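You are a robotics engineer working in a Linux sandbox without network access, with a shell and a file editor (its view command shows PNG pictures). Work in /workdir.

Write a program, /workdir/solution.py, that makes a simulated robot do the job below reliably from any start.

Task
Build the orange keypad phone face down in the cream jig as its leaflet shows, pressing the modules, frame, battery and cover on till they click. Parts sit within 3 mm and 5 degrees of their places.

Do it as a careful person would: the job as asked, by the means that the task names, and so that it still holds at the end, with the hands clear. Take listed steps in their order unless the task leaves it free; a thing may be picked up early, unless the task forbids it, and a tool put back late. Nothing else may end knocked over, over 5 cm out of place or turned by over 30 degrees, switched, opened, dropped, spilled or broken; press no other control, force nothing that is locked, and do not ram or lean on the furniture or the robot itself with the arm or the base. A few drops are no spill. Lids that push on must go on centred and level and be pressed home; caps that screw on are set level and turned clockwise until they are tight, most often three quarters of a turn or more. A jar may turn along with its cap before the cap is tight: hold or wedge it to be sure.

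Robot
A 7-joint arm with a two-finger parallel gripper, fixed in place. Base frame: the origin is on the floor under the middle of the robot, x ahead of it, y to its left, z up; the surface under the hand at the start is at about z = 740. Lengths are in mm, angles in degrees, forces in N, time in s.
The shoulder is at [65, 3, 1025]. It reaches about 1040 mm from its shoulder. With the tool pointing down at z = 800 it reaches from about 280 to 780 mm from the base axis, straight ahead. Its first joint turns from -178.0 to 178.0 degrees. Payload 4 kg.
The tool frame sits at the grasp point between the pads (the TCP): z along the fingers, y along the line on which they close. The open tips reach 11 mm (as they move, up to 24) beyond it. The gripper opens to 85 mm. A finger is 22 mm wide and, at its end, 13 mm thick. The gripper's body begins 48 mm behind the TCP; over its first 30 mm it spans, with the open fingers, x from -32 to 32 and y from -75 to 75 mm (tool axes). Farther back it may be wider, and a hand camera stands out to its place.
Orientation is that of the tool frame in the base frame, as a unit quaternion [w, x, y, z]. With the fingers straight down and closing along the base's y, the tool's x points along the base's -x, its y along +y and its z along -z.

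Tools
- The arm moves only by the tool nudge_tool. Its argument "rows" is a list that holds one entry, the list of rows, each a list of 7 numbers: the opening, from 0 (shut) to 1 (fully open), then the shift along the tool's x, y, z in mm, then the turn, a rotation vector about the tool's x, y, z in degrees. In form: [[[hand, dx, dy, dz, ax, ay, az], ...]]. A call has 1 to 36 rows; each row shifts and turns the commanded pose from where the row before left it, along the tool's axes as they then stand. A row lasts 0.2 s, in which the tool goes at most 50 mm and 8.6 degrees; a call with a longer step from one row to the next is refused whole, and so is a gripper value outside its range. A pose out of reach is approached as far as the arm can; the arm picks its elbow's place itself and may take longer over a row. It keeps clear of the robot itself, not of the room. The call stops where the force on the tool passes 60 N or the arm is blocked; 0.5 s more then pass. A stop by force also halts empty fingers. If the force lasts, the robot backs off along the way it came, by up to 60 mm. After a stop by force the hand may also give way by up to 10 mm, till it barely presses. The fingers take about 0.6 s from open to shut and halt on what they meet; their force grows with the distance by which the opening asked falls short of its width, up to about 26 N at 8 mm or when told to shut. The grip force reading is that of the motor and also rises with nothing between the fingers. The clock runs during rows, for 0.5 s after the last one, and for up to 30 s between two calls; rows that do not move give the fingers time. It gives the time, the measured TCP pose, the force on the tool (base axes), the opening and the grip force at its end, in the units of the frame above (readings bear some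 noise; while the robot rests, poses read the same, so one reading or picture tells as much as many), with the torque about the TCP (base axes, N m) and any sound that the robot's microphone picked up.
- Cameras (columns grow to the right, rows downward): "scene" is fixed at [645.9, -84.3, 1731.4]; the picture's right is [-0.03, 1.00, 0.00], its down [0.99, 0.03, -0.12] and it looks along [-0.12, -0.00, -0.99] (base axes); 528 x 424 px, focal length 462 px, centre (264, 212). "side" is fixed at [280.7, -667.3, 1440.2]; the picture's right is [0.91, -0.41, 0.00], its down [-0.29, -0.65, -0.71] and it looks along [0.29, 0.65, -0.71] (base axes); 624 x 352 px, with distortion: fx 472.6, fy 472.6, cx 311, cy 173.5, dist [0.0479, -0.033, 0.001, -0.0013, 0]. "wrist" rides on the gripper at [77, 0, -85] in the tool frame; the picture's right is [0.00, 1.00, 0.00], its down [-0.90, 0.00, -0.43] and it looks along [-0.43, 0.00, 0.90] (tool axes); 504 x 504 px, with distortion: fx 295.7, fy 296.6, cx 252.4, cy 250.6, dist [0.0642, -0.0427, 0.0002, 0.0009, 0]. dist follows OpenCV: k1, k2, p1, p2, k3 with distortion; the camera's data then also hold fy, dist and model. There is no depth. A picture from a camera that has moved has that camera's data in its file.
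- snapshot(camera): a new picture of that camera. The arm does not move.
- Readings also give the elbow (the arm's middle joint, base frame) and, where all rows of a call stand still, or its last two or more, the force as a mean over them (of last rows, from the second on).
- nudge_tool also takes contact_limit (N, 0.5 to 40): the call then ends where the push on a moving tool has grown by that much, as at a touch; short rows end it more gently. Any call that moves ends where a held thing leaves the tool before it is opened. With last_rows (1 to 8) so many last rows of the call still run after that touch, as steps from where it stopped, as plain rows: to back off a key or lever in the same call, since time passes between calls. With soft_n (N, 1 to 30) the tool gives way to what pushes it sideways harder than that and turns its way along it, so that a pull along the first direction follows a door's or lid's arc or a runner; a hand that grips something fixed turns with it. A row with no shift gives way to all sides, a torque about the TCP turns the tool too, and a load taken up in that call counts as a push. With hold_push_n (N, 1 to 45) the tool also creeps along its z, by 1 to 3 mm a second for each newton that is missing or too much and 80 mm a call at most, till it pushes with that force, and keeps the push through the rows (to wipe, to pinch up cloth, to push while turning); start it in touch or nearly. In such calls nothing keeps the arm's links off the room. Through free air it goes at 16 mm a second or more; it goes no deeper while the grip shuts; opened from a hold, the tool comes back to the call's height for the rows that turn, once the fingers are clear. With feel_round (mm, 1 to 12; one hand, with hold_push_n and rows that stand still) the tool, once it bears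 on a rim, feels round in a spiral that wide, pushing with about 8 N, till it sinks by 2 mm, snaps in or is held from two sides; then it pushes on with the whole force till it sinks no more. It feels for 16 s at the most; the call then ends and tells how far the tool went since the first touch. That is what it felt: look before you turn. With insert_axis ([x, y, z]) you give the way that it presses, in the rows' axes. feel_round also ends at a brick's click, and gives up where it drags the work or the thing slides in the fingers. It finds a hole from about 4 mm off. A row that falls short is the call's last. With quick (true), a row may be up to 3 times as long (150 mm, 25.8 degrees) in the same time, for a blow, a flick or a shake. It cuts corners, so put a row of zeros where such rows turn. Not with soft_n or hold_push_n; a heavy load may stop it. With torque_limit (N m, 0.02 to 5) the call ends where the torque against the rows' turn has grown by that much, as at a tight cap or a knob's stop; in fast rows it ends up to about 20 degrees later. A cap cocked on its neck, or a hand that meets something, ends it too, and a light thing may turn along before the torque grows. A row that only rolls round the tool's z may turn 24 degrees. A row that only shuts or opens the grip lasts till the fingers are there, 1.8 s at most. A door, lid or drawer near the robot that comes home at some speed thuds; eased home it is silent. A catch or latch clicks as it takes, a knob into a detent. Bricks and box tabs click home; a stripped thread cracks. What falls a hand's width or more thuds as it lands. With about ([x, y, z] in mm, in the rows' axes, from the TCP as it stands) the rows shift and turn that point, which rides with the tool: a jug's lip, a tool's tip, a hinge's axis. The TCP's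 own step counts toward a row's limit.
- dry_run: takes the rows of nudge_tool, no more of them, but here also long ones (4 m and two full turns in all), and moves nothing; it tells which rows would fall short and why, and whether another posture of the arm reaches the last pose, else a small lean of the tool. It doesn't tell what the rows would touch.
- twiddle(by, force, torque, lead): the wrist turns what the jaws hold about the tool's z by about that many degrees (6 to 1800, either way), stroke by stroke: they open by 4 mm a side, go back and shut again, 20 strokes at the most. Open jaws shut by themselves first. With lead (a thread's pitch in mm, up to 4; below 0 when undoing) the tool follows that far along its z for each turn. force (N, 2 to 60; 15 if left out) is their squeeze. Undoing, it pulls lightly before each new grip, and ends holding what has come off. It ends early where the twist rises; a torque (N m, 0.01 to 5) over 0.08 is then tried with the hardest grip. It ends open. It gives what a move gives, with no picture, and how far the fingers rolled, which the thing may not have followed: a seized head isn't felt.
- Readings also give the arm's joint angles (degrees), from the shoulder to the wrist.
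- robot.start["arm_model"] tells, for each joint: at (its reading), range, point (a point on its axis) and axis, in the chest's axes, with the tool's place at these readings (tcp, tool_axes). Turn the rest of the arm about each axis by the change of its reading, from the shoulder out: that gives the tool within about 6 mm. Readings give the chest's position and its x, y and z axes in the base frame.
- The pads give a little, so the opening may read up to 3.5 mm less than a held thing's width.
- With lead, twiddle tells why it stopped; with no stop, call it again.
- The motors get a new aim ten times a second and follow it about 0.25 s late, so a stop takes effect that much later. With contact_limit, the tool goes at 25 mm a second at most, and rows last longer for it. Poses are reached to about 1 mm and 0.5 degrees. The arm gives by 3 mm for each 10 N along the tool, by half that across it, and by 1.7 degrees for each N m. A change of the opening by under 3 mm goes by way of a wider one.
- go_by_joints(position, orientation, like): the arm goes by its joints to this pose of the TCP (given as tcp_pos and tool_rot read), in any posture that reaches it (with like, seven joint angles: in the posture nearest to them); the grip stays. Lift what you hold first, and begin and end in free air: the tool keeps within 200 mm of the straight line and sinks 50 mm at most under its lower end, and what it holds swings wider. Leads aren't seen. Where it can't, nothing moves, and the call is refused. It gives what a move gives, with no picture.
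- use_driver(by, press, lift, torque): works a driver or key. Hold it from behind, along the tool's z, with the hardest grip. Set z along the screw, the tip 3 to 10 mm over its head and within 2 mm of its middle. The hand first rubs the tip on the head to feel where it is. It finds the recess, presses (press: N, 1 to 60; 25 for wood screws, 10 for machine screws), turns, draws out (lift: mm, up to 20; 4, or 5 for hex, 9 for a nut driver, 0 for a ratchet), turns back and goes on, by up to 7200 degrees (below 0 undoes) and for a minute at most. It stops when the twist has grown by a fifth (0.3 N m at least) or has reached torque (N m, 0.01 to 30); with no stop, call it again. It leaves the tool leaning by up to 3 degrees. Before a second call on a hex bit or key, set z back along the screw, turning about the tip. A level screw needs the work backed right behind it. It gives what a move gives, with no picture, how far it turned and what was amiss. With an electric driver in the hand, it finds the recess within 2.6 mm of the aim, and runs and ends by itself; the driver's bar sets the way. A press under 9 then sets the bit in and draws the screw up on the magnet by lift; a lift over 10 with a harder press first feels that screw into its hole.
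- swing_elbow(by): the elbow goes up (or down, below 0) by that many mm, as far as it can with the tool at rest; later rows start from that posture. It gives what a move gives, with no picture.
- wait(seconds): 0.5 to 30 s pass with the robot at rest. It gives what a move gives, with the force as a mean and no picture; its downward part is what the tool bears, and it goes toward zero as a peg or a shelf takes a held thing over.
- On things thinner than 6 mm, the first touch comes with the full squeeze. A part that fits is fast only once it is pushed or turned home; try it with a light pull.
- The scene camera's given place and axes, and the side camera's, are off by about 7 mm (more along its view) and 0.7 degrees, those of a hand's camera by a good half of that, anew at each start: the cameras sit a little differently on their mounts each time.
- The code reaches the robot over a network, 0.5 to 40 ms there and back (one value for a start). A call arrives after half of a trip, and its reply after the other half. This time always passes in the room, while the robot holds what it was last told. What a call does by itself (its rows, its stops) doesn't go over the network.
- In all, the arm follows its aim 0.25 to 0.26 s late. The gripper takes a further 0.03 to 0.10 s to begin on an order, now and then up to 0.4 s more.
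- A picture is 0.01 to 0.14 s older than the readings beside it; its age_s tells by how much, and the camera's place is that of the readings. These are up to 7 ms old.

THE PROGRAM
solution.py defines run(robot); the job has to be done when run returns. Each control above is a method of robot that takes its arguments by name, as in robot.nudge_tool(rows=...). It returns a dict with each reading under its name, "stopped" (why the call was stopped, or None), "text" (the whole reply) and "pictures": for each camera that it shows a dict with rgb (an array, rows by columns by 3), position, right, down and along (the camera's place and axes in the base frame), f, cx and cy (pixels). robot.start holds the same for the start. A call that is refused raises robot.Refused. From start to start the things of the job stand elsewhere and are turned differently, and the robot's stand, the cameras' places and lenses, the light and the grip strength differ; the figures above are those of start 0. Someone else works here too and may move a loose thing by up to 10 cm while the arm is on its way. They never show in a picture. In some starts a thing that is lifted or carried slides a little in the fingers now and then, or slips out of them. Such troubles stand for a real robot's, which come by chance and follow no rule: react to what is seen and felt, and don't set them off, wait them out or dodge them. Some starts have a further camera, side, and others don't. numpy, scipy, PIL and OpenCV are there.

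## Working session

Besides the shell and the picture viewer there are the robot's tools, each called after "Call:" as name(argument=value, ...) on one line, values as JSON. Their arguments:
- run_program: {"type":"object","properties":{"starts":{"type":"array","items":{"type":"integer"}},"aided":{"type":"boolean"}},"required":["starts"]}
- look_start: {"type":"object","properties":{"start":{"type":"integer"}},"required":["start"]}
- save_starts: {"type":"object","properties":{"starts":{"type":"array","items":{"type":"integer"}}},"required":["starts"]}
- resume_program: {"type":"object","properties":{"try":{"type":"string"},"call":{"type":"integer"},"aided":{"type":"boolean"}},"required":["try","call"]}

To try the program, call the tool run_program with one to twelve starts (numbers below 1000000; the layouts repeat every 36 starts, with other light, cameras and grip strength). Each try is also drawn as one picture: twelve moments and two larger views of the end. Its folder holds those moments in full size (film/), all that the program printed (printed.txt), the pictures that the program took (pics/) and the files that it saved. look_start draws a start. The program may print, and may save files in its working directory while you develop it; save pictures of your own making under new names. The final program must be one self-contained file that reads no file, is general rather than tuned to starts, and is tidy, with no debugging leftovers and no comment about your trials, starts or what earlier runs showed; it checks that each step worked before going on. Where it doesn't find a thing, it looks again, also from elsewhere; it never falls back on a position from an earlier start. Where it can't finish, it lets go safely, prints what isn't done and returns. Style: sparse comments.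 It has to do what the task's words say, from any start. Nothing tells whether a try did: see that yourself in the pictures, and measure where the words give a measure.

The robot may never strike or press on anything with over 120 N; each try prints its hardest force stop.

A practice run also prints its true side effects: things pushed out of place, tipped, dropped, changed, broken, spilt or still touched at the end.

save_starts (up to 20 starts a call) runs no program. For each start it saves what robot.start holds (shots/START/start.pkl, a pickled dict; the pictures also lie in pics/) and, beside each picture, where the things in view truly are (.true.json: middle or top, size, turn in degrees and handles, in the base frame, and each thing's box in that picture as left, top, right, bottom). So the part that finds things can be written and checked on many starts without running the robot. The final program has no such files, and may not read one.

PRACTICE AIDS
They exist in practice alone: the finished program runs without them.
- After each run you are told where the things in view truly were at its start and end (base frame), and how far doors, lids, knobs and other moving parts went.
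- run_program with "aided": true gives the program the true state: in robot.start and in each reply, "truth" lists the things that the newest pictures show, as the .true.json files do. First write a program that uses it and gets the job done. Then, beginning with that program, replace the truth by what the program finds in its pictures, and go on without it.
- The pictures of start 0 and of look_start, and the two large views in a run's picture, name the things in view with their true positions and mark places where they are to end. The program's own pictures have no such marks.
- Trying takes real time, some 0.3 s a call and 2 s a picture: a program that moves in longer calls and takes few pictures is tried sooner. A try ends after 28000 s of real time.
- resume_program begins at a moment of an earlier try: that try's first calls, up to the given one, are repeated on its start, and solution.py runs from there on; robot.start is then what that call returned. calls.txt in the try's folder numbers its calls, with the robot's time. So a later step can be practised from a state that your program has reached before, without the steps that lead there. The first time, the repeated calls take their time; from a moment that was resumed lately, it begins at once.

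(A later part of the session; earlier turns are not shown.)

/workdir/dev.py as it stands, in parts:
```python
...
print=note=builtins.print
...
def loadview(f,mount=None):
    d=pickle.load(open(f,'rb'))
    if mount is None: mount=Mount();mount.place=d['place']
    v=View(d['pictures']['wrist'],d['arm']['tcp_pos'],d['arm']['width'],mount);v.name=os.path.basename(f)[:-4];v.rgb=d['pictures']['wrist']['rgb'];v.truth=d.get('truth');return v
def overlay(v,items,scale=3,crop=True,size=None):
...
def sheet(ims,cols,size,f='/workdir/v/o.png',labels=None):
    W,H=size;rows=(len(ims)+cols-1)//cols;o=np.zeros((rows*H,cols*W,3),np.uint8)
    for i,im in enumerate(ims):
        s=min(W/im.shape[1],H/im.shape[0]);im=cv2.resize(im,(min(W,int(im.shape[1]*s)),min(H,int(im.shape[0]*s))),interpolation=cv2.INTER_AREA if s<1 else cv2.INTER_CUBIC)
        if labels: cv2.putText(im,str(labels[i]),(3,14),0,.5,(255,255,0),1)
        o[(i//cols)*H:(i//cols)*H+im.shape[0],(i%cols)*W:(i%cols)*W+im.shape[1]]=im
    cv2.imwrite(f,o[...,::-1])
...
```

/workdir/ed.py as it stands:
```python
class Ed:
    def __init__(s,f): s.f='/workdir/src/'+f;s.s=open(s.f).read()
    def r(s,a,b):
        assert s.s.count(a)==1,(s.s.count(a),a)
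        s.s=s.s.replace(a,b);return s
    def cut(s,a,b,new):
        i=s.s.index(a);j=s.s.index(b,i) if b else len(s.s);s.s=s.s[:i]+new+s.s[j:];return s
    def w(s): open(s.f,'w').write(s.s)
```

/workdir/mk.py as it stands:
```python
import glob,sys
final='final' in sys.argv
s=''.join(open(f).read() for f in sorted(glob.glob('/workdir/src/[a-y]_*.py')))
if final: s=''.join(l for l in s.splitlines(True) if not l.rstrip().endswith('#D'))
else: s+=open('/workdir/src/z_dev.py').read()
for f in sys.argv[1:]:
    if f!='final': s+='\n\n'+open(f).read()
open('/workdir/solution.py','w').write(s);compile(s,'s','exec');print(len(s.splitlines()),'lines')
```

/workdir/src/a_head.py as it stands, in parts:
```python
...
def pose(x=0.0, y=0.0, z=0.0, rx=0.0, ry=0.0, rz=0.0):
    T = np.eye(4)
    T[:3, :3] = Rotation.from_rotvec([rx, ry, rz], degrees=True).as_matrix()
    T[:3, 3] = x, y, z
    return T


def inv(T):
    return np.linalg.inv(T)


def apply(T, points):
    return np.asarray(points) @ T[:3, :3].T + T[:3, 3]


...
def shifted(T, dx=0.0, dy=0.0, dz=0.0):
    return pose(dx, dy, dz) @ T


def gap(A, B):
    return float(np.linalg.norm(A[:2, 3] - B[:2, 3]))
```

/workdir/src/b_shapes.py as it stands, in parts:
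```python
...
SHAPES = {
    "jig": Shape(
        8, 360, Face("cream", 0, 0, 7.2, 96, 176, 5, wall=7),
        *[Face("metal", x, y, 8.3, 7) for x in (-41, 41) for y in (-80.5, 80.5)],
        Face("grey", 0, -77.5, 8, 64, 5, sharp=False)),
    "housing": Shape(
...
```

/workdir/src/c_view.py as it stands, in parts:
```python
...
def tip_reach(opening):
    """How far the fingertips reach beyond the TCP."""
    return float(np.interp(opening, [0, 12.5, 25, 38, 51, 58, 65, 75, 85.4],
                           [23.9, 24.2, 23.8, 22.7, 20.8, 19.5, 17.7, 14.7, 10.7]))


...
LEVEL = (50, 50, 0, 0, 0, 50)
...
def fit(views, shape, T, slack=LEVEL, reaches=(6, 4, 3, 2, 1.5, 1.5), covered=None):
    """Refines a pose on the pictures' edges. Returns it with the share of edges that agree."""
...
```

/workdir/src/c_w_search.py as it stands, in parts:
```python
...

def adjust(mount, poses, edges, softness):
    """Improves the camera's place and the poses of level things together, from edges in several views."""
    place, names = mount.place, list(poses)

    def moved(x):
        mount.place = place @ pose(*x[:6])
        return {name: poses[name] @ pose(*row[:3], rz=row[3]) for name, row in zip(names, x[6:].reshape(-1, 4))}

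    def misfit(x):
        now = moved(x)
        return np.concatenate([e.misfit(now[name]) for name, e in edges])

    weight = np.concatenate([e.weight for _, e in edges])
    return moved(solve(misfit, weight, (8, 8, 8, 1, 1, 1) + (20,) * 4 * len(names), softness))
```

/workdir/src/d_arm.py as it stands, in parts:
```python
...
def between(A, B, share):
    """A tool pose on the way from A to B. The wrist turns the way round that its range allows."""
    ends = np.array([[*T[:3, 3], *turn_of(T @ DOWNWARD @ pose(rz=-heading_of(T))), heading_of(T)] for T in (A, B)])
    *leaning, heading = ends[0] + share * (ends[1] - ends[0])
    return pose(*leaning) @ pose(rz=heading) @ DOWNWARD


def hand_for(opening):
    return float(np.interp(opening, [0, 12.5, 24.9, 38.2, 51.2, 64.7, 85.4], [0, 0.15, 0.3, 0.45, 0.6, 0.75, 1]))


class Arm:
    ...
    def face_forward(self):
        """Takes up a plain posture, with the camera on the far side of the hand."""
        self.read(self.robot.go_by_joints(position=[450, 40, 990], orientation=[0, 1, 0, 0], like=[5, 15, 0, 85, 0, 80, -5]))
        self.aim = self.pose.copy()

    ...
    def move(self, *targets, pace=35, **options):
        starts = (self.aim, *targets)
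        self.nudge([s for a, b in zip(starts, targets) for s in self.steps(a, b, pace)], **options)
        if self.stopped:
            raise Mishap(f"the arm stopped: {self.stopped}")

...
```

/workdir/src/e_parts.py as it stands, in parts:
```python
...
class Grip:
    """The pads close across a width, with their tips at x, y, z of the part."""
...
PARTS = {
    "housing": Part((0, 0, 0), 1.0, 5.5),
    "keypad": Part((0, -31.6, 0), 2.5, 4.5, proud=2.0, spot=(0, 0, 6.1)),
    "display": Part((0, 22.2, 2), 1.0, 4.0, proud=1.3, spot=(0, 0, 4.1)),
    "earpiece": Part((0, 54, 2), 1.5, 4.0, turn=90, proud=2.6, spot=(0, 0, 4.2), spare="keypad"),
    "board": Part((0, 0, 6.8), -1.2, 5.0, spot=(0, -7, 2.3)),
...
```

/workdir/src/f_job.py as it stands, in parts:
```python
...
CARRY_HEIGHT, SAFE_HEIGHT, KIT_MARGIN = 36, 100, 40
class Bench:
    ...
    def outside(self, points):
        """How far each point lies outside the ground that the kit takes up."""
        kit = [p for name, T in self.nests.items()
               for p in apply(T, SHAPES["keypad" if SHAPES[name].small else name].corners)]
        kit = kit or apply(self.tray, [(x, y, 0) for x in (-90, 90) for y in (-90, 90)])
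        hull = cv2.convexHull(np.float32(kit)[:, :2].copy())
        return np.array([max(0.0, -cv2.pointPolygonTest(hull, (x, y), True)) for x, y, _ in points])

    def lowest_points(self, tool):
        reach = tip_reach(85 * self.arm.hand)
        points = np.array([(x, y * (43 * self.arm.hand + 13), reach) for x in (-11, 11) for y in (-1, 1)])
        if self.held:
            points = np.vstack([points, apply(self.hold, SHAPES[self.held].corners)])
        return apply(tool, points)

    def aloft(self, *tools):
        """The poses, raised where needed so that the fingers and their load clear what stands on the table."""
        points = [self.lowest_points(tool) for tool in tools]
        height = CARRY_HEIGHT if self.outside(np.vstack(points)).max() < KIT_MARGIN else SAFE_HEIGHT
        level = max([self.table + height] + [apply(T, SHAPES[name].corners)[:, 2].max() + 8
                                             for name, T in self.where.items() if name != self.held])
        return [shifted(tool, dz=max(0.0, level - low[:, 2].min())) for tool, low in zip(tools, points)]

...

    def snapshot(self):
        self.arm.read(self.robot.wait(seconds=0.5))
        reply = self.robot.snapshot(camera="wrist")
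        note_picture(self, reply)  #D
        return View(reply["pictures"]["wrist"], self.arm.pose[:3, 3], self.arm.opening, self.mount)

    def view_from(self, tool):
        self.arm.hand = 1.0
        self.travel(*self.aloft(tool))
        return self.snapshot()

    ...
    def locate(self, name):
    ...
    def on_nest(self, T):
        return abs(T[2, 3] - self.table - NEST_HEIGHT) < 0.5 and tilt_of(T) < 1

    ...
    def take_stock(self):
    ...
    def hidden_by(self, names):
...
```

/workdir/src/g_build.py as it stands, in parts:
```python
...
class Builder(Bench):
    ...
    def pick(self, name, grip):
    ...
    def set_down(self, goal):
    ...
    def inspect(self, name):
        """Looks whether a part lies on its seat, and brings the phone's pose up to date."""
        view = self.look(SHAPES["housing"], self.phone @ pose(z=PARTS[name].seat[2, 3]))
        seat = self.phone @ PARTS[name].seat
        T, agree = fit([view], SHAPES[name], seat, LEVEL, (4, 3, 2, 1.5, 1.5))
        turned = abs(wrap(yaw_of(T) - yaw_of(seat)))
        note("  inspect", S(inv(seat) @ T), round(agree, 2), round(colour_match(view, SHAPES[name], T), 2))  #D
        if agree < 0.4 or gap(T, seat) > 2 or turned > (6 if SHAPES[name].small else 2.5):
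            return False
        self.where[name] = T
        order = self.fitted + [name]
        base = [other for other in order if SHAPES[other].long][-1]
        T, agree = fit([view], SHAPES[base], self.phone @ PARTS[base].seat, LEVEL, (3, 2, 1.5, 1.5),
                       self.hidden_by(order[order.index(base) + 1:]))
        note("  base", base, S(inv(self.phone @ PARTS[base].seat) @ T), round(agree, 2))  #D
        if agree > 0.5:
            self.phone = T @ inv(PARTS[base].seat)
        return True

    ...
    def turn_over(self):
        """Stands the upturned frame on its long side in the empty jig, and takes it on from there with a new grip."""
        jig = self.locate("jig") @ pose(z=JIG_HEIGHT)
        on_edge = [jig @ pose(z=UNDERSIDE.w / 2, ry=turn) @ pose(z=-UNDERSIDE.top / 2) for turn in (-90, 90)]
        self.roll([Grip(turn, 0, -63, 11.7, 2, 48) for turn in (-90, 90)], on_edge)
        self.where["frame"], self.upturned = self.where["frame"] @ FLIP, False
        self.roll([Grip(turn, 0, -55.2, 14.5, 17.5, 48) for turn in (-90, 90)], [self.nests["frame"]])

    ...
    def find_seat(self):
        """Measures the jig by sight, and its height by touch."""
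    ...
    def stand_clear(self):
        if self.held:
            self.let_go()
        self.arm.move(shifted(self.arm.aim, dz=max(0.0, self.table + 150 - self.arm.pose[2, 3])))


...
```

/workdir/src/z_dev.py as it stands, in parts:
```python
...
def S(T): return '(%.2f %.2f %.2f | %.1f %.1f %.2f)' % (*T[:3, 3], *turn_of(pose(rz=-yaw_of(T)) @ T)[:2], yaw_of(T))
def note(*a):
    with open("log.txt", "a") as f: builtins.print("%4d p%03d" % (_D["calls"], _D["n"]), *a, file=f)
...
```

View /workdir/v/o.png

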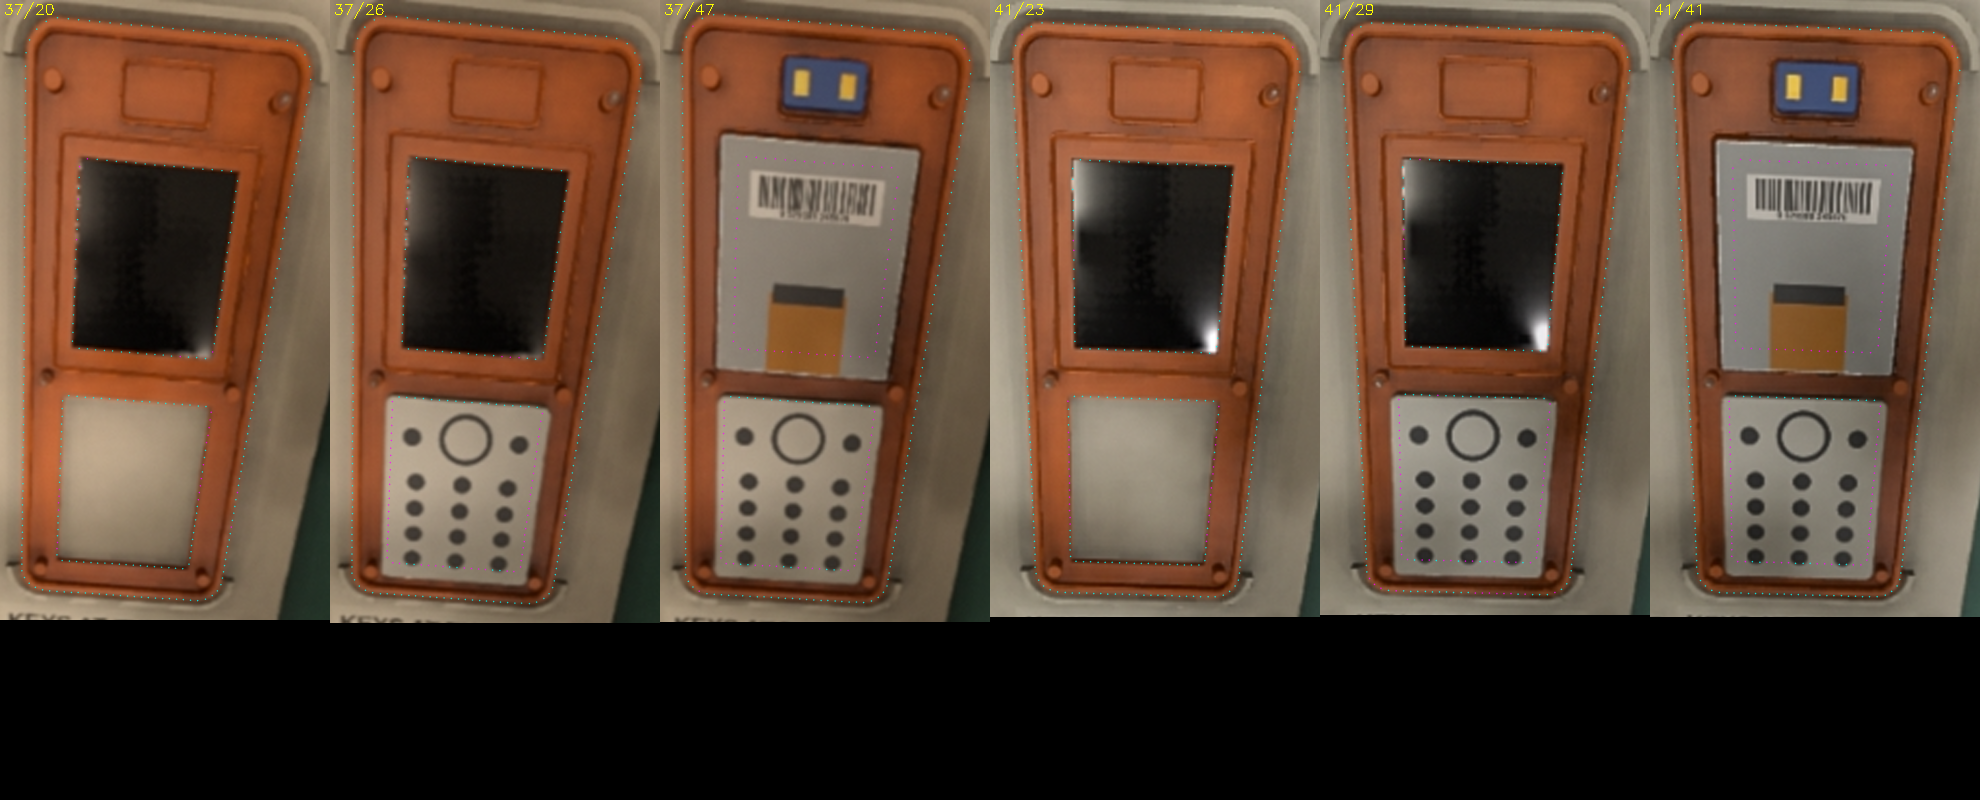

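```bash
cd /workdir; python - <<'E'
from dev import *
class F(Bench):
    def __init__(s): s.where={}
b=F();ims=[]
v=loadview('runs/022_start37/025.pkl')
phone=pose(565.29,84.59,748.2,rz=-90.1)@pose(.31,-.32)
seat=phone@PARTS['keypad'].seat
T,a=fit([v],SHAPES['keypad'],seat,LEVEL,(4,3,2,1.5,1.5));b.where['keypad']=T;print(S(inv(seat)@T),a)
for r in [(3,2,1.5,1.5),(4,3,2,1.5,1.5),(2,1.5,1.5)]:
  for cov in (b.hidden_by(['keypad']),None):
    T,a=fit([v],SHAPES['housing'],phone,LEVEL,r,cov);print(r,cov is None,S(T),a)
T,a=fit([v],SHAPES['housing'],phone,LEVEL,(3,2,1.5,1.5),b.hidden_by(['keypad']))
ims.append(overlay(v,[(SHAPES['housing'],T)],6))
T,a=fit([v],SHAPES['housing'],pose(565,85,748.2,rz=-90),LEVEL,(3,2,1.5,1.5),b.hidden_by(['keypad']));print(S(T),a)
ims.append(overlay(v,[(SHAPES['housing'],T)],6))
sheet(ims,2,(800,1400))
E
```

```text
(-0.66 -0.65 0.00 | 0.0 0.0 0.29) 0.9818181818181818
(3, 2, 1.5, 1.5) False (564.99 83.88 748.20 | 0.0 0.0 -89.99) 0.5813008130081301
(3, 2, 1.5, 1.5) True (565.01 83.86 748.20 | 0.0 0.0 -89.96) 0.5152439024390244
(4, 3, 2, 1.5, 1.5) False (564.99 85.25 748.20 | 0.0 0.0 -89.92) 0.9512195121951219
(4, 3, 2, 1.5, 1.5) True (565.00 85.25 748.20 | 0.0 0.0 -89.92) 0.7987804878048781
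(2, 1.5, 1.5) False (564.99 83.88 748.20 | 0.0 0.0 -89.99) 0.5813008130081301
(2, 1.5, 1.5) True (565.01 83.87 748.20 | 0.0 0.0 -89.97) 0.5182926829268293
(564.99 85.25 748.20 | 0.0 0.0 -89.93) 0.9552845528455285
```

View /workdir/v/o.png

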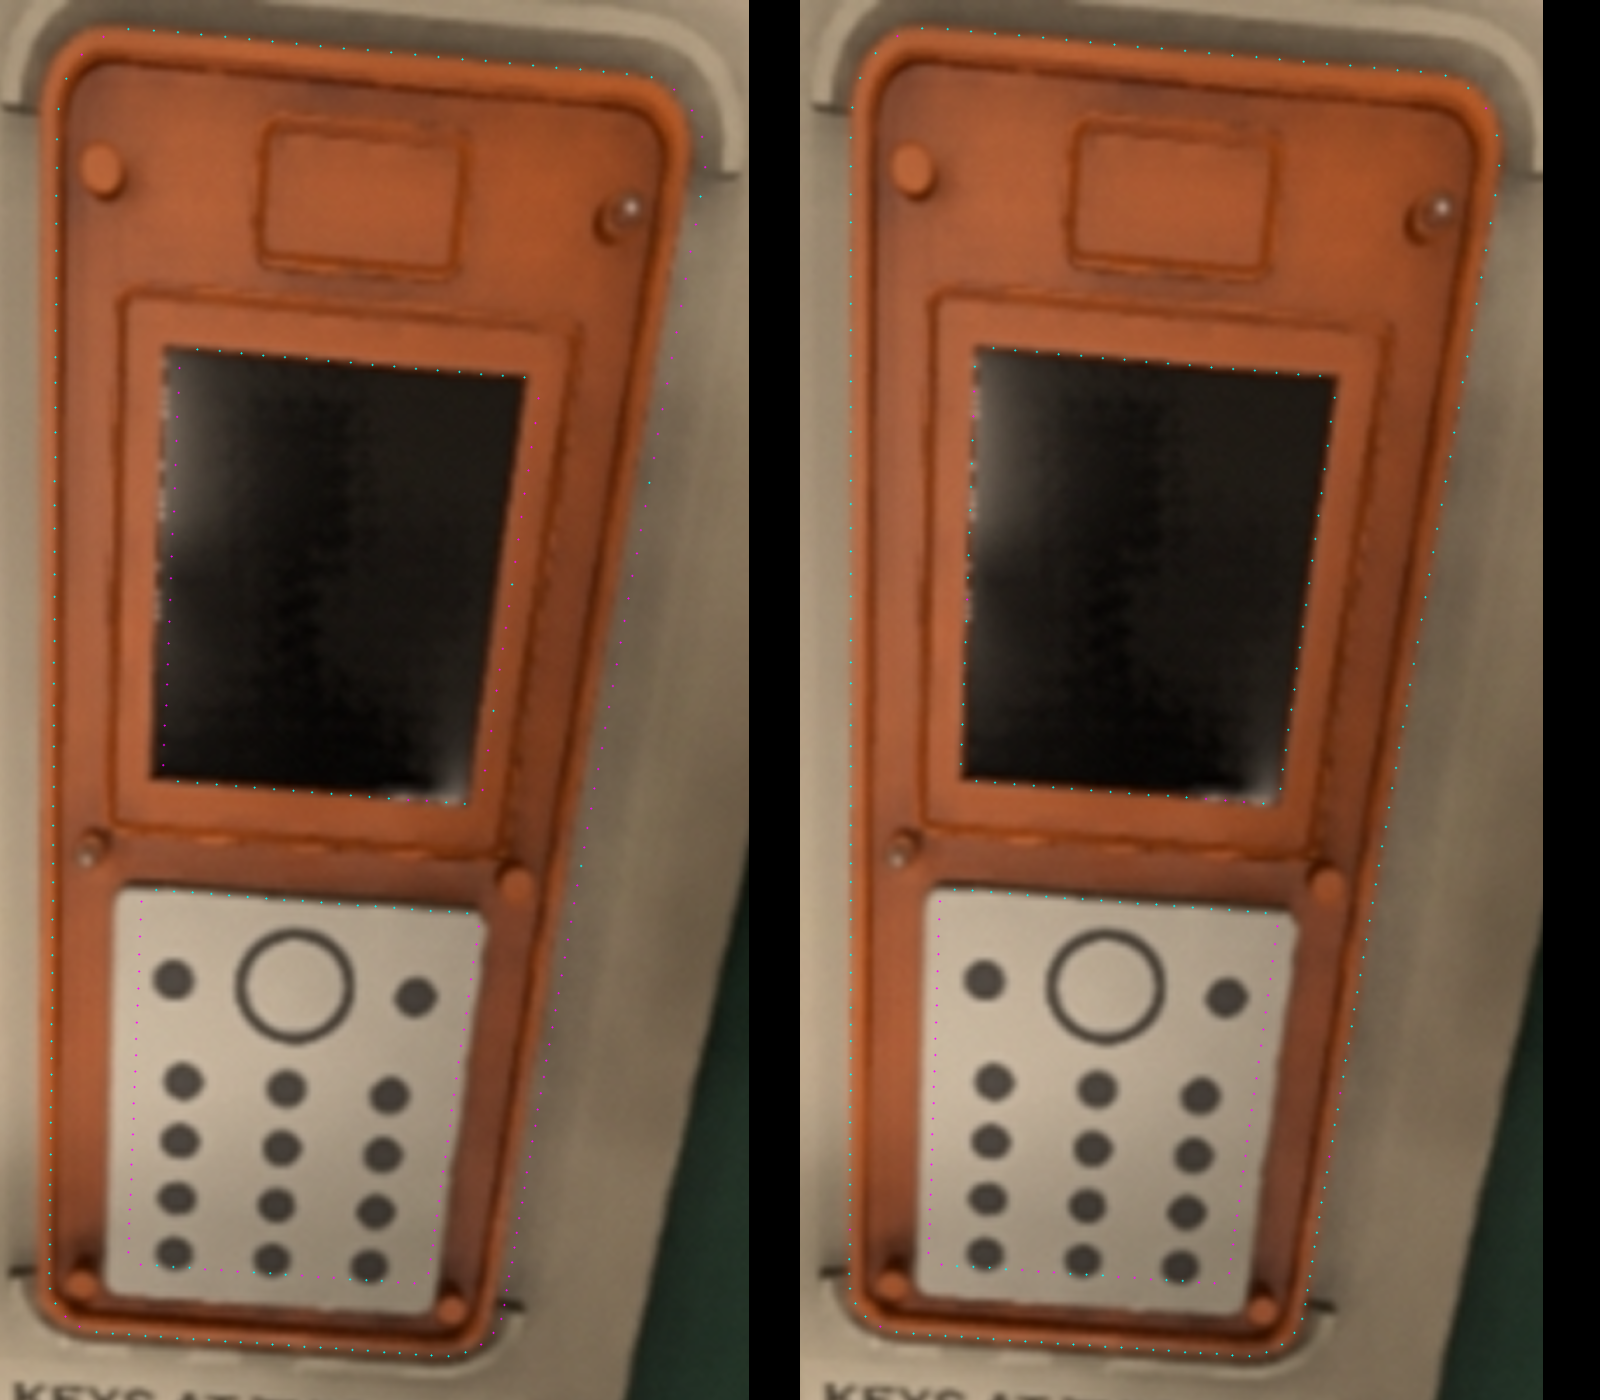

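```bash
cd /workdir; python - <<'E'
from ed import Ed
Ed('f_job.py').cut('    def lowest_points','    def snapshot','''    def clear_height(self, tool):
        """The TCP's height at which the fingers and their load clear what stands on the table."""
        reach = tip_reach(85 * self.arm.hand)
        points = np.array([(x, y * (43 * self.arm.hand + 13), reach) for x in (-11, 11) for y in (-1, 1)])
        if self.held:
            points = np.vstack([points, apply(self.hold, SHAPES[self.held].corners)])
        points = apply(tool, points)
        height = CARRY_HEIGHT if self.outside(points).max() < KIT_MARGIN else SAFE_HEIGHT
        level = max([self.table + height] + [apply(T, SHAPES[name].corners)[:, 2].max() + 8
                                             for name, T in self.where.items() if name != self.held])
        return tool[2, 3] + level - points[:, 2].min()

    def travel(self, target):
        ends = self.arm.aim, target
        level = max(self.clear_height(between(*ends, share)) for share in np.linspace(0, 1, 9))
        self.arm.move(*[raised(tool, level) for tool in ends], target, pace=25 if self.held else 35)

''').r('self.travel(*self.aloft(tool))','self.travel(raised(tool, self.clear_height(tool)))').w()
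Ed('a_head.py').r('def gap(','''def raised(T, z):
    return shifted(T, dz=max(0.0, z - T[2, 3]))


def gap(''').w()
Ed('c_w_search.py').r('def adjust(','''def refit(view, shape, T, covered=None):
    """The pose of a level thing that is known to within a millimetre or two."""
    seeds = [T @ pose(*shift) for shift in ((0, 0), (-1, 0), (1, 0), (0, -1), (0, 1))]
    return max((fit([view], shape, seed, LEVEL, (3, 2, 1.5, 1.5), covered) for seed in seeds), key=lambda item: item[1])


def adjust(''').w()
Ed('g_build.py').r('fit([view], SHAPES[name], seat, LEVEL, (4, 3, 2, 1.5, 1.5))','refit(view, SHAPES[name], seat)').r('''fit([view], SHAPES[base], self.phone @ PARTS[base].seat, LEVEL, (3, 2, 1.5, 1.5),
                       self.hidden_by(order[order.index(base) + 1:]))''','''refit(view, SHAPES[base], self.phone @ PARTS[base].seat, self.hidden_by(order[order.index(base) + 1:]))''').r('''shifted(self.arm.aim, dz=max(0.0, self.table + 150 - self.arm.pose[2, 3]))''','raised(self.arm.aim, self.table + 150)').r('''[self.nests["frame"]])''','''[self.nests["frame"] @ pose(rz=180)])''').w()
E
cat > x5.py <<'E'
def run(robot):
    b=Builder(robot)
    b.arm.face_forward(); b.take_stock(); b.locate("frame"); b.find_seat()
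    k=int(robot.start['tcp_pos'][0]*10)%2
    plan=[("buzzer",90*k,(1.5,1.9,2.2,2.5,2.8,3.1) if k else (0.7,1.0,1.3,1.6,1.9,2.2,2.5)),("battery",0,(5.5,6,6.3,6.6,7.0)),("earpiece",90,(1.5,1.8,2.1,2.4,2.7)),
      ("camera",0,(3.0,3.4,3.8,4.2)),("speaker",0,(2.5,3.0,3.5,4.0))]+([("display",0,(1.5,2,2.5,3)),("cover",0,(1.5,2,2.5))] if k else [("keypad",0,(3,3.5,4,4.5)),("housing",0,(1.5,2,2.5,3))])
    for name,turn,tips in plan:
        res=[];note("==",name)
        try:
            for z in tips:
                T=b.locate(name)
                if not b.on_nest(T): res.append("off");break
                g=Grip(turn,*PARTS[name].offset,z,SHAPES[name].h if turn else SHAPES[name].w,0)
                res.append(z)
                b.pick(name,g);res.append("(%.1f)"%b.arm.opening)
                b.travel(shifted(b.arm.aim,dy=40,dz=20))
                b.set_down(T)
        except (Mishap,Unfinished) as why:
            res.append("FAIL "+str(why)[:40])
            b.held=None;b.arm.hand=hand_for(SHAPES[name].w+8);b.arm.move(raised(b.arm.aim,830))
        print(name,turn,*res)
    b.stand_clear()
E
python mk.py x5.py
```

```text
1285 lines
```

Call:
run_program(starts=[73,74,76,79,85,87,88,91], aided=true)

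```text
start 73: the program ran to its end; ended at 1138 s after 653 calls; force stops 0; side effects: none; picture: runs/023_start73/film.png
truly, at the start (base frame, mm): front housing middle [535.0, 277.0, 757.0], turned -84.0 degrees; rubber keypad middle [484.0, -48.0, 755.0], turned -90.0 degrees; display module middle [481.0, -128.0, 754.0], turned -97.0 degrees; earpiece middle [620.0, -39.0, 754.0], turned -88.0 degrees; main board middle [544.0, 187.0, 754.0], turned -86.0 degrees; round loudspeaker middle [559.0, -52.0, 755.0], turned -93.0 degrees; camera block middle [647.0, -96.0, 756.0], turned -87.0 degrees; torch lamp middle [645.0, -148.0, 756.0], turned -93.0 degrees; buzzer motor middle [670.0, -42.0, 755.0], turned -98.0 degrees; middle frame middle [694.0, 293.0, 759.0], turned -84.0 degrees; block battery middle [565.0, -132.0, 757.0], turned -89.0 degrees; battery cover middle [703.0, 203.0, 754.0], turned -84.0 degrees; port bung middle [471.0, 489.0, 757.0], turned -87.0 degrees; push button middle [505.0, 455.0, 757.0], turned -90.0 degrees; fittings board middle [505.0, 515.0, 746.0], turned -90.0 degrees; charge display middle [539.0, 493.0, 757.0], turned -94.0 degrees
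truly, at the end (base frame, mm): front housing middle [535.0, 277.0, 757.0], turned -84.0 degrees; rubber keypad middle [485.0, -48.0, 755.0], turned -90.0 degrees; display module middle [479.0, -134.0, 754.0], turned -97.0 degrees; earpiece middle [612.0, -40.0, 747.0], turned -90.0 degrees; main board middle [544.0, 187.0, 754.0], turned -86.0 degrees; round loudspeaker middle [561.0, -51.0, 755.0], turned -93.0 degrees; camera block middle [667.0, -94.0, 749.0], turned -133.0 degrees; torch lamp middle [645.0, -148.0, 756.0], turned -93.0 degrees; buzzer motor middle [684.0, -41.0, 748.0], turned -92.0 degrees; middle frame middle [694.0, 293.0, 759.0], turned -84.0 degrees; block battery middle [567.0, -131.0, 757.0], turned -88.0 degrees; battery cover middle [703.0, 203.0, 754.0], turned -84.0 degrees; shell board middle [619.0, 240.0, 746.0], turned -84.0 degrees; keypad phone leaflet middle [928.0, 73.0, 873.0], turned -91.0 degrees; module board middle [578.0, -93.0, 746.0], turned -93.0 degrees; power bank sleeve middle [685.0, 445.0, 781.0], turned -87.0 degrees
buzzer 90 1.5 (6.7) 1.9 (7.2) 2.2 (6.9) 2.5 (6.8) 2.8 FAIL the grip on the buzzer missed
battery 0 5.5 (40.1) 6 (40.0) 6.3 (40.0) 6.6 (39.9) 7.0 (40.2)
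earpiece 90 1.5 (7.9) 1.8 FAIL the grip on the earpiece missed
camera 0 3.0 (10.4) 3.4 FAIL the grip on the camera missed
speaker 0 2.5 (23.7) 3.0 (24.0) 3.5 (23.8) 4.0 (23.7)
display 0 1.5 (40.2) 2 (40.0) 2.5 FAIL the grip on the display missed
cover 0 1.5 (56.1) off

start 74: the program ran to its end; ended at 636 s after 363 calls; force stops 0; side effects: none; picture: runs/023_start74/film.png
truly, at the start (base frame, mm): front housing middle [591.0, 239.0, 757.0], turned -91.0 degrees; rubber keypad middle [611.0, -90.0, 755.0], turned -81.0 degrees; display module middle [619.0, -169.0, 754.0], turned -88.0 degrees; earpiece middle [744.0, -61.0, 754.0], turned -79.0 degrees; main board middle [588.0, 149.0, 754.0], turned -93.0 degrees; round loudspeaker middle [686.0, -82.0, 755.0], turned -84.0 degrees; camera block middle [779.0, -113.0, 756.0], turned -78.0 degrees; torch lamp middle [784.0, -165.0, 756.0], turned -84.0 degrees; buzzer motor middle [794.0, -56.0, 755.0], turned -89.0 degrees; middle frame middle [759.0, 268.0, 757.0], turned -1.0 degrees; block battery middle [704.0, -161.0, 757.0], turned -80.0 degrees; battery cover middle [748.0, 145.0, 754.0], turned -91.0 degrees; module board middle [710.0, -120.0, 746.0], turned -84.0 degrees
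truly, at the end (base frame, mm): front housing middle [591.0, 239.0, 757.0], turned -91.0 degrees; rubber keypad middle [611.0, -90.0, 755.0], turned -81.0 degrees; display module middle [618.0, -169.0, 754.0], turned -86.0 degrees; earpiece middle [736.0, -62.0, 749.0], turned -77.0 degrees; main board middle [588.0, 149.0, 754.0], turned -93.0 degrees; round loudspeaker middle [686.0, -80.0, 755.0], turned -84.0 degrees; camera block middle [782.0, -135.0, 749.0], turned 100.0 degrees; torch lamp middle [785.0, -165.0, 756.0], turned -84.0 degrees; buzzer motor middle [794.0, -56.0, 755.0], turned -89.0 degrees; middle frame middle [759.0, 268.0, 757.0], turned -1.0 degrees; block battery middle [715.0, -130.0, 754.0], turned -91.0 degrees; battery cover middle [748.0, 145.0, 754.0], turned -91.0 degrees; shell board middle [669.0, 192.0, 746.0], turned -91.0 degrees; module board middle [710.0, -120.0, 746.0], turned -84.0 degrees; keypad phone leaflet middle [992.0, 115.0, 873.0], turned -84.0 degrees; power bank sleeve middle [785.0, 395.0, 781.0], turned -87.0 degrees
buzzer 90 1.5 FAIL the buzzer is out of reach this way
battery 0 5.5 (40.0) FAIL the arm stopped: stopped in row 14: the 
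earpiece 90 1.5 (8.1) 1.8 (7.9) 2.1 FAIL the grip on the earpiece missed
camera 0 3.0 FAIL the grip on the camera missed
speaker 0 2.5 (24.1) 3.0 (23.8) 3.5 (24.0) 4.0 (24.1)
display 0 1.5 (40.1) FAIL the arm stopped: stopped in row 14: the 
cover 0 1.5 (56.0) off

start 76: the program ran to its end; ended at 1231 s after 728 calls; force stops 0; side effects: none; picture: runs/023_start76/film.png
truly, at the start (base frame, mm): front housing middle [496.0, 74.0, 757.0], turned -92.0 degrees; rubber keypad middle [470.0, -243.0, 755.0], turned -88.0 degrees; display module middle [468.0, -323.0, 754.0], turned -95.0 degrees; earpiece middle [606.0, -231.0, 754.0], turned -86.0 degrees; main board middle [493.0, -16.0, 754.0], turned -94.0 degrees; round loudspeaker middle [545.0, -245.0, 755.0], turned -91.0 degrees; camera block middle [634.0, -287.0, 756.0], turned -85.0 degrees; torch lamp middle [633.0, -339.0, 756.0], turned -91.0 degrees; buzzer motor middle [656.0, -232.0, 755.0], turned -96.0 degrees; middle frame middle [692.0, 61.0, 759.0], turned 50.0 degrees; block battery middle [553.0, -325.0, 757.0], turned -87.0 degrees; battery cover middle [653.0, -22.0, 754.0], turned -92.0 degrees; module board middle [564.0, -285.0, 746.0], turned -91.0 degrees
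truly, at the end (base frame, mm): front housing middle [496.0, 74.0, 757.0], turned -92.0 degrees; rubber keypad middle [471.0, -243.0, 755.0], turned -88.0 degrees; display module middle [469.0, -320.0, 754.0], turned -95.0 degrees; earpiece middle [606.0, -232.0, 754.0], turned -85.0 degrees; main board middle [493.0, -16.0, 754.0], turned -94.0 degrees; round loudspeaker middle [546.0, -245.0, 755.0], turned -91.0 degrees; camera block middle [636.0, -310.0, 749.0], turned 88.0 degrees; torch lamp middle [633.0, -339.0, 756.0], turned -91.0 degrees; buzzer motor middle [668.0, -232.0, 748.0], turned -91.0 degrees; middle frame middle [692.0, 61.0, 759.0], turned 50.0 degrees; block battery middle [554.0, -326.0, 757.0], turned -87.0 degrees; battery cover middle [654.0, -22.0, 753.0], turned -93.0 degrees; shell board middle [575.0, 26.0, 746.0], turned -92.0 degrees; power bank sleeve middle [685.0, 245.0, 781.0], turned -87.0 degrees; keypad phone leaflet middle [908.0, -175.0, 873.0], turned -91.0 degrees; module board middle [564.0, -285.0, 746.0], turned -91.0 degrees
buzzer 90 1.5 (6.8) 1.9 (6.8) 2.2 (6.8) 2.5 (6.9) 2.8 FAIL the grip on the buzzer missed
battery 0 5.5 (40.0) 6 (40.5) 6.3 (39.9) 6.6 (39.9) 7.0 (40.1)
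earpiece 90 1.5 (7.7) 1.8 (7.8) 2.1 FAIL the grip on the earpiece missed
camera 0 3.0 (11.9) 3.4 (10.4) off
speaker 0 2.5 (23.9) 3.0 (24.1) 3.5 (24.0) 4.0 (23.9)
display 0 1.5 (39.8) 2 FAIL the grip on the display missed
cover 0 1.5 (56.0) 2 (56.1) 2.5 FAIL the grip on the cover missed

start 79: the program ran to its end; ended at 961 s after 556 calls; force stops 0; side effects: none; picture: runs/023_start79/film.png
truly, at the start (base frame, mm): front housing middle [603.0, 194.0, 757.0], turned -85.0 degrees; rubber keypad middle [586.0, -160.0, 755.0], turned -87.0 degrees; display module middle [585.0, -240.0, 754.0], turned -94.0 degrees; earpiece middle [721.0, -145.0, 754.0], turned -85.0 degrees; main board middle [610.0, 105.0, 754.0], turned -87.0 degrees; round loudspeaker middle [661.0, -160.0, 755.0], turned -90.0 degrees; camera block middle [751.0, -201.0, 756.0], turned -84.0 degrees; torch lamp middle [750.0, -253.0, 756.0], turned -90.0 degrees; buzzer motor middle [771.0, -146.0, 755.0], turned -95.0 degrees; middle frame middle [776.0, 252.0, 754.0], turned -80.0 degrees; block battery middle [670.0, -240.0, 757.0], turned -86.0 degrees; battery cover middle [770.0, 117.0, 754.0], turned -85.0 degrees; shell board middle [687.0, 156.0, 746.0], turned -85.0 degrees; module board middle [681.0, -200.0, 746.0], turned -90.0 degrees
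truly, at the end (base frame, mm): front housing middle [605.0, 194.0, 757.0], turned -86.0 degrees; rubber keypad middle [586.0, -163.0, 755.0], turned -88.0 degrees; display module middle [586.0, -240.0, 754.0], turned -94.0 degrees; earpiece middle [711.0, -149.0, 749.0], turned -79.0 degrees; main board middle [610.0, 105.0, 754.0], turned -87.0 degrees; round loudspeaker middle [660.0, -161.0, 755.0], turned -91.0 degrees; camera block middle [752.0, -201.0, 756.0], turned -86.0 degrees; torch lamp middle [751.0, -253.0, 756.0], turned -90.0 degrees; buzzer motor middle [773.0, -136.0, 753.0], turned -95.0 degrees; middle frame middle [776.0, 252.0, 754.0], turned -80.0 degrees; block battery middle [663.0, -246.0, 757.0], turned -79.0 degrees; battery cover middle [770.0, 117.0, 754.0], turned -85.0 degrees; shell board middle [687.0, 156.0, 746.0], turned -85.0 degrees; push button middle [605.0, 355.0, 757.0], turned -90.0 degrees; port bung middle [571.0, 389.0, 757.0], turned -87.0 degrees; charge display middle [639.0, 393.0, 757.0], turned -94.0 degrees
buzzer 0 0.7 (17.9) 1.0 (17.9) 1.3 (17.8) 1.6 (18.0) 1.9 FAIL the grip on the buzzer missed
battery 0 5.5 (39.8) FAIL the arm stopped: stopped in row 9: the h
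earpiece 90 1.5 (7.9) 1.8 (8.1) 2.1 (8.0) 2.4 FAIL the grip on the earpiece missed
camera 0 3.0 (11.8) 3.4 (10.3) 3.8 FAIL the grip on the camera missed
speaker 0 2.5 (24.1) 3.0 (24.0) 3.5 (24.1) 4.0 (23.7)
keypad 0 3 (39.7) 3.5 FAIL the arm stopped: stopped in row 3: the h
housing 0 1.5 (56.0) 2 FAIL the grip on the housing missed

start 85: the program ran to its end; ended at 1104 s after 632 calls; force stops 0; side effects: none; picture: runs/023_start85/film.png
truly, at the start (base frame, mm): front housing middle [571.0, 243.0, 757.0], turned -92.0 degrees; rubber keypad middle [551.0, -105.0, 755.0], turned -75.0 degrees; display module middle [568.0, -183.0, 754.0], turned -82.0 degrees; earpiece middle [680.0, -62.0, 754.0], turned -73.0 degrees; main board middle [568.0, 153.0, 754.0], turned -94.0 degrees; round loudspeaker middle [624.0, -89.0, 755.0], turned -78.0 degrees; camera block middle [721.0, -109.0, 756.0], turned -72.0 degrees; torch lamp middle [732.0, -160.0, 756.0], turned -78.0 degrees; buzzer motor middle [728.0, -51.0, 755.0], turned -83.0 degrees; middle frame middle [766.0, 225.0, 757.0], turned 76.0 degrees; block battery middle [651.0, -165.0, 757.0], turned -74.0 degrees; battery cover middle [727.0, 147.0, 754.0], turned -92.0 degrees; module board middle [652.0, -124.0, 746.0], turned -78.0 degrees; shell board middle [649.0, 195.0, 746.0], turned -92.0 degrees
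truly, at the end (base frame, mm): front housing middle [571.0, 243.0, 757.0], turned -92.0 degrees; rubber keypad middle [551.0, -105.0, 755.0], turned -75.0 degrees; display module middle [569.0, -189.0, 754.0], turned -81.0 degrees; earpiece middle [679.0, -61.0, 754.0], turned -72.0 degrees; main board middle [568.0, 153.0, 754.0], turned -94.0 degrees; round loudspeaker middle [624.0, -88.0, 755.0], turned -78.0 degrees; camera block middle [720.0, -109.0, 756.0], turned -70.0 degrees; torch lamp middle [732.0, -160.0, 756.0], turned -78.0 degrees; buzzer motor middle [736.0, -51.0, 748.0], turned -79.0 degrees; middle frame middle [766.0, 225.0, 757.0], turned 76.0 degrees; block battery middle [654.0, -167.0, 757.0], turned -74.0 degrees; battery cover middle [729.0, 149.0, 753.0], turned -92.0 degrees; shell board middle [649.0, 195.0, 746.0], turned -92.0 degrees; module board middle [652.0, -124.0, 746.0], turned -78.0 degrees; keypad phone leaflet middle [1002.0, 48.0, 873.0], turned -94.0 degrees; power bank sleeve middle [735.0, 395.0, 781.0], turned -87.0 degrees
buzzer 90 1.5 (7.0) 1.9 (6.7) 2.2 (6.8) 2.5 (6.8) off
battery 0 5.5 (40.0) 6 (39.9) 6.3 (40.1) 6.6 (40.1) 7.0 FAIL the grip on the battery missed
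earpiece 90 1.5 (8.1) 1.8 (7.9) 2.1 FAIL the grip on the earpiece missed
camera 0 3.0 (12.0) 3.4 FAIL the arm stopped: stopped in row 3: the h
speaker 0 2.5 (24.1) 3.0 (23.9) 3.5 (24.3) 4.0 (23.7)
display 0 1.5 (40.1) 2 FAIL the grip on the display missed
cover 0 1.5 (55.9) off

start 87: the program ran to its end; ended at 1157 s after 683 calls; force stops 0; side effects: none; picture: runs/023_start87/film.png
truly, at the start (base frame, mm): front housing middle [576.0, 240.0, 757.0], turned -92.0 degrees; rubber keypad middle [595.0, -124.0, 755.0], turned -79.0 degrees; display module middle [606.0, -203.0, 754.0], turned -86.0 degrees; earpiece middle [726.0, -90.0, 754.0], turned -77.0 degrees; main board middle [572.0, 150.0, 754.0], turned -94.0 degrees; round loudspeaker middle [669.0, -114.0, 755.0], turned -82.0 degrees; camera block middle [764.0, -141.0, 756.0], turned -76.0 degrees; torch lamp middle [771.0, -192.0, 756.0], turned -82.0 degrees; buzzer motor middle [776.0, -83.0, 755.0], turned -87.0 degrees; middle frame middle [732.0, 284.0, 753.0], turned 91.0 degrees; block battery middle [690.0, -191.0, 757.0], turned -78.0 degrees; battery cover middle [732.0, 143.0, 754.0], turned -92.0 degrees; push button middle [555.0, 405.0, 757.0], turned -90.0 degrees; shell board middle [654.0, 192.0, 746.0], turned -92.0 degrees; port bung middle [521.0, 439.0, 757.0], turned -87.0 degrees; charge display middle [589.0, 443.0, 757.0], turned -94.0 degrees
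truly, at the end (base frame, mm): front housing middle [577.0, 241.0, 757.0], turned -92.0 degrees; rubber keypad middle [596.0, -128.0, 755.0], turned -79.0 degrees; display module middle [606.0, -203.0, 754.0], turned -86.0 degrees; earpiece middle [719.0, -92.0, 747.0], turned -81.0 degrees; main board middle [572.0, 150.0, 754.0], turned -94.0 degrees; round loudspeaker middle [670.0, -114.0, 755.0], turned -82.0 degrees; camera block middle [769.0, -162.0, 749.0], turned 111.0 degrees; torch lamp middle [771.0, -192.0, 756.0], turned -82.0 degrees; buzzer motor middle [783.0, -84.0, 748.0], turned -82.0 degrees; middle frame middle [732.0, 284.0, 753.0], turned 91.0 degrees; block battery middle [685.0, -187.0, 757.0], turned -77.0 degrees; battery cover middle [732.0, 143.0, 754.0], turned -92.0 degrees; shell board middle [654.0, 192.0, 746.0], turned -92.0 degrees; push button middle [555.0, 405.0, 757.0], turned -90.0 degrees; charge display middle [589.0, 443.0, 757.0], turned -94.0 degrees; port bung middle [521.0, 439.0, 757.0], turned -87.0 degrees
buzzer 0 0.7 (18.0) 1.0 (17.7) 1.3 (17.8) 1.6 (18.1) 1.9 (18.0) off
battery 0 5.5 (40.1) 6 (39.8) 6.3 (40.1) 6.6 (40.0) 7.0 FAIL the grip on the battery missed
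earpiece 90 1.5 (8.1) 1.8 (8.0) 2.1 FAIL the grip on the earpiece missed
camera 0 3.0 (11.6) 3.4 FAIL the grip on the camera missed
speaker 0 2.5 (24.0) 3.0 (24.0) 3.5 (24.0) 4.0 (23.9)
keypad 0 3 (39.6) 3.5 (40.2) 4 FAIL the grip on the keypad missed
housing 0 1.5 (56.4) 2 FAIL the grip on the housing missed

start 88: the program ran to its end; ended at 1239 s after 757 calls; force stops 0; side effects: none; picture: runs/023_start88/film.png
truly, at the start (base frame, mm): front housing middle [610.0, 183.0, 757.0], turned -90.0 degrees; rubber keypad middle [559.0, -170.0, 755.0], turned -86.0 degrees; display module middle [560.0, -250.0, 754.0], turned -93.0 degrees; earpiece middle [693.0, -153.0, 754.0], turned -84.0 degrees; main board middle [609.0, 93.0, 754.0], turned -92.0 degrees; round loudspeaker middle [634.0, -169.0, 755.0], turned -89.0 degrees; camera block middle [724.0, -207.0, 756.0], turned -83.0 degrees; torch lamp middle [725.0, -259.0, 756.0], turned -89.0 degrees; buzzer motor middle [743.0, -152.0, 755.0], turned -94.0 degrees; middle frame middle [791.0, 182.0, 759.0], turned -55.0 degrees; block battery middle [645.0, -249.0, 757.0], turned -85.0 degrees; battery cover middle [769.0, 91.0, 754.0], turned -90.0 degrees; module board middle [654.0, -208.0, 746.0], turned -89.0 degrees
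truly, at the end (base frame, mm): front housing middle [612.0, 183.0, 757.0], turned -90.0 degrees; rubber keypad middle [559.0, -174.0, 755.0], turned -86.0 degrees; display module middle [560.0, -250.0, 754.0], turned -93.0 degrees; earpiece middle [678.0, -155.0, 747.0], turned -88.0 degrees; main board middle [609.0, 93.0, 754.0], turned -92.0 degrees; round loudspeaker middle [636.0, -168.0, 755.0], turned -90.0 degrees; camera block middle [726.0, -231.0, 749.0], turned 83.0 degrees; torch lamp middle [725.0, -260.0, 756.0], turned -89.0 degrees; buzzer motor middle [745.0, -141.0, 752.0], turned -89.0 degrees; middle frame middle [791.0, 182.0, 759.0], turned -55.0 degrees; block battery middle [646.0, -246.0, 757.0], turned -84.0 degrees; battery cover middle [769.0, 91.0, 754.0], turned -90.0 degrees; shell board middle [689.0, 137.0, 746.0], turned -90.0 degrees; push button middle [605.0, 305.0, 757.0], turned -90.0 degrees; port bung middle [571.0, 339.0, 757.0], turned -87.0 degrees; charge display middle [639.0, 343.0, 757.0], turned -94.0 degrees
buzzer 0 0.7 (17.9) 1.0 (18.0) 1.3 (18.0) 1.6 (18.0) 1.9 (17.8) 2.2 (18.0) 2.5 FAIL the grip on the buzzer missed
battery 0 5.5 (39.9) 6 (39.9) 6.3 (39.9) 6.6 (39.9) 7.0 FAIL the grip on the battery missed
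earpiece 90 1.5 (7.9) 1.8 (7.7) 2.1 FAIL the grip on the earpiece missed
camera 0 3.0 FAIL the grip on the camera missed
speaker 0 2.5 (24.0) 3.0 (23.8) 3.5 (24.3) 4.0 (24.0)
keypad 0 3 (39.6) 3.5 (40.1) 4 FAIL the grip on the keypad missed
housing 0 1.5 (56.0) 2 FAIL the grip on the housing missed

start 91: the program ran to its end; ended at 1385 s after 812 calls; force stops 0; side effects: none; picture: runs/023_start91/film.png
truly, at the start (base frame, mm): front housing middle [580.0, 234.0, 757.0], turned -102.0 degrees; rubber keypad middle [593.0, -159.0, 755.0], turned -85.0 degrees; display module middle [595.0, -239.0, 754.0], turned -92.0 degrees; earpiece middle [728.0, -140.0, 754.0], turned -83.0 degrees; main board middle [562.0, 146.0, 754.0], turned -104.0 degrees; round loudspeaker middle [668.0, -157.0, 755.0], turned -88.0 degrees; camera block middle [759.0, -195.0, 756.0], turned -82.0 degrees; torch lamp middle [761.0, -247.0, 756.0], turned -88.0 degrees; buzzer motor middle [778.0, -139.0, 755.0], turned -93.0 degrees; middle frame middle [773.0, 213.0, 759.0], turned -175.0 degrees; block battery middle [680.0, -237.0, 757.0], turned -84.0 degrees; battery cover middle [719.0, 113.0, 754.0], turned -102.0 degrees; port bung middle [521.0, 389.0, 757.0], turned -87.0 degrees; push button middle [555.0, 355.0, 757.0], turned -90.0 degrees; fittings board middle [555.0, 415.0, 746.0], turned -90.0 degrees; charge display middle [589.0, 393.0, 757.0], turned -94.0 degrees
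truly, at the end (base frame, mm): front housing middle [581.0, 233.0, 757.0], turned -102.0 degrees; rubber keypad middle [594.0, -166.0, 755.0], turned -86.0 degrees; display module middle [596.0, -239.0, 754.0], turned -92.0 degrees; earpiece middle [712.0, -142.0, 747.0], turned -77.0 degrees; main board middle [562.0, 146.0, 754.0], turned -104.0 degrees; round loudspeaker middle [670.0, -158.0, 755.0], turned -89.0 degrees; camera block middle [760.0, -195.0, 756.0], turned -82.0 degrees; torch lamp middle [761.0, -247.0, 756.0], turned -88.0 degrees; buzzer motor middle [766.0, -139.0, 748.0], turned -89.0 degrees; middle frame middle [773.0, 213.0, 759.0], turned -175.0 degrees; block battery middle [682.0, -249.0, 757.0], turned -83.0 degrees; battery cover middle [719.0, 113.0, 754.0], turned -102.0 degrees; shell board middle [650.0, 174.0, 746.0], turned -102.0 degrees; push button middle [555.0, 355.0, 757.0], turned -90.0 degrees; charge display middle [589.0, 393.0, 757.0], turned -94.0 degrees; port bung middle [521.0, 389.0, 757.0], turned -87.0 degrees
buzzer 0 0.7 (18.5) 1.0 (18.2) 1.3 (17.9) 1.6 (17.8) FAIL the buzzer is nowhere to be seen
battery 0 5.5 (39.9) 6 (39.9) 6.3 (40.0) 6.6 (39.9) 7.0 FAIL the grip on the battery missed
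earpiece 90 1.5 (8.0) 1.8 (8.2) 2.1 FAIL the grip on the earpiece missed
camera 0 3.0 (11.9) 3.4 (12.1) 3.8 FAIL the grip on the camera missed
speaker 0 2.5 (23.8) 3.0 (24.0) 3.5 (24.1) 4.0 (23.9)
keypad 0 3 (39.9) 3.5 (40.1) 4 (40.0) 4.5 FAIL the arm stopped: stopped in row 3: the h
housing 0 1.5 (56.0) 2 FAIL the grip on the housing missed
```

```bash
cd /workdir; cat > x6.py <<'E'
def run(robot):
    b=Builder(robot)
    b.arm.face_forward(); b.take_stock(); b.locate("frame"); b.find_seat()
    k=int(robot.start['tcp_pos'][0]*10)%2
    orig=b.arm.set_opening
    def so(*o):
        if len(o)==4:
            w=o[0]-2
            orig(*([w+1,w-2.2] if k else [w+0.5,w-2.8]))
            return
        orig(*o)
    b.arm.set_opening=so
    plan=[("earpiece",90,(1.8,2.1,2.4,2.7,3.0,3.3)),("display",0,(2,2.5,3,3.5)),("board",0,(-0.9,-0.6,-0.3,0,0.3,0.6)),("battery",0,(7,7.5,8,8.5)),("buzzer",0,(2,2.4,2.8,3.2))]
    for name,turn,tips in plan:
        res=[];note("==",name)
        try:
            for z in tips:
                T=b.locate(name)
                if not b.on_nest(T): res.append("off");break
                g=Grip(turn,*PARTS[name].offset,z,SHAPES[name].h if turn else SHAPES[name].w,0)
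                res.append(z)
                b.pick(name,g);res.append("(%.1f %.0fN)"%(b.arm.opening,b.arm.reply["grasp_force"]))
                b.travel(shifted(b.arm.aim,dy=40,dz=20))
                b.set_down(T)
        except (Mishap,Unfinished) as why:
            res.append("FAIL "+str(why)[:40])
            b.held=None;b.arm.hand=hand_for(SHAPES[name].w+8);b.arm.move(raised(b.arm.aim,830))
        print(name,k,*res)
    b.stand_clear()
E
python mk.py x6.py; python - <<'E'
from dev import *
import glob
ims=[]
for f in ('runs/022_start41/057.pkl','runs/022_start41/056.pkl'):
    v=loadview(f);ims.append(v.rgb[220:340,192:312])
v=loadview('runs/022_start26/024.pkl');ims.append(v.rgb[270:390,202:322])
sheet(ims,3,(600,600))
E
```

```text
1292 lines
```

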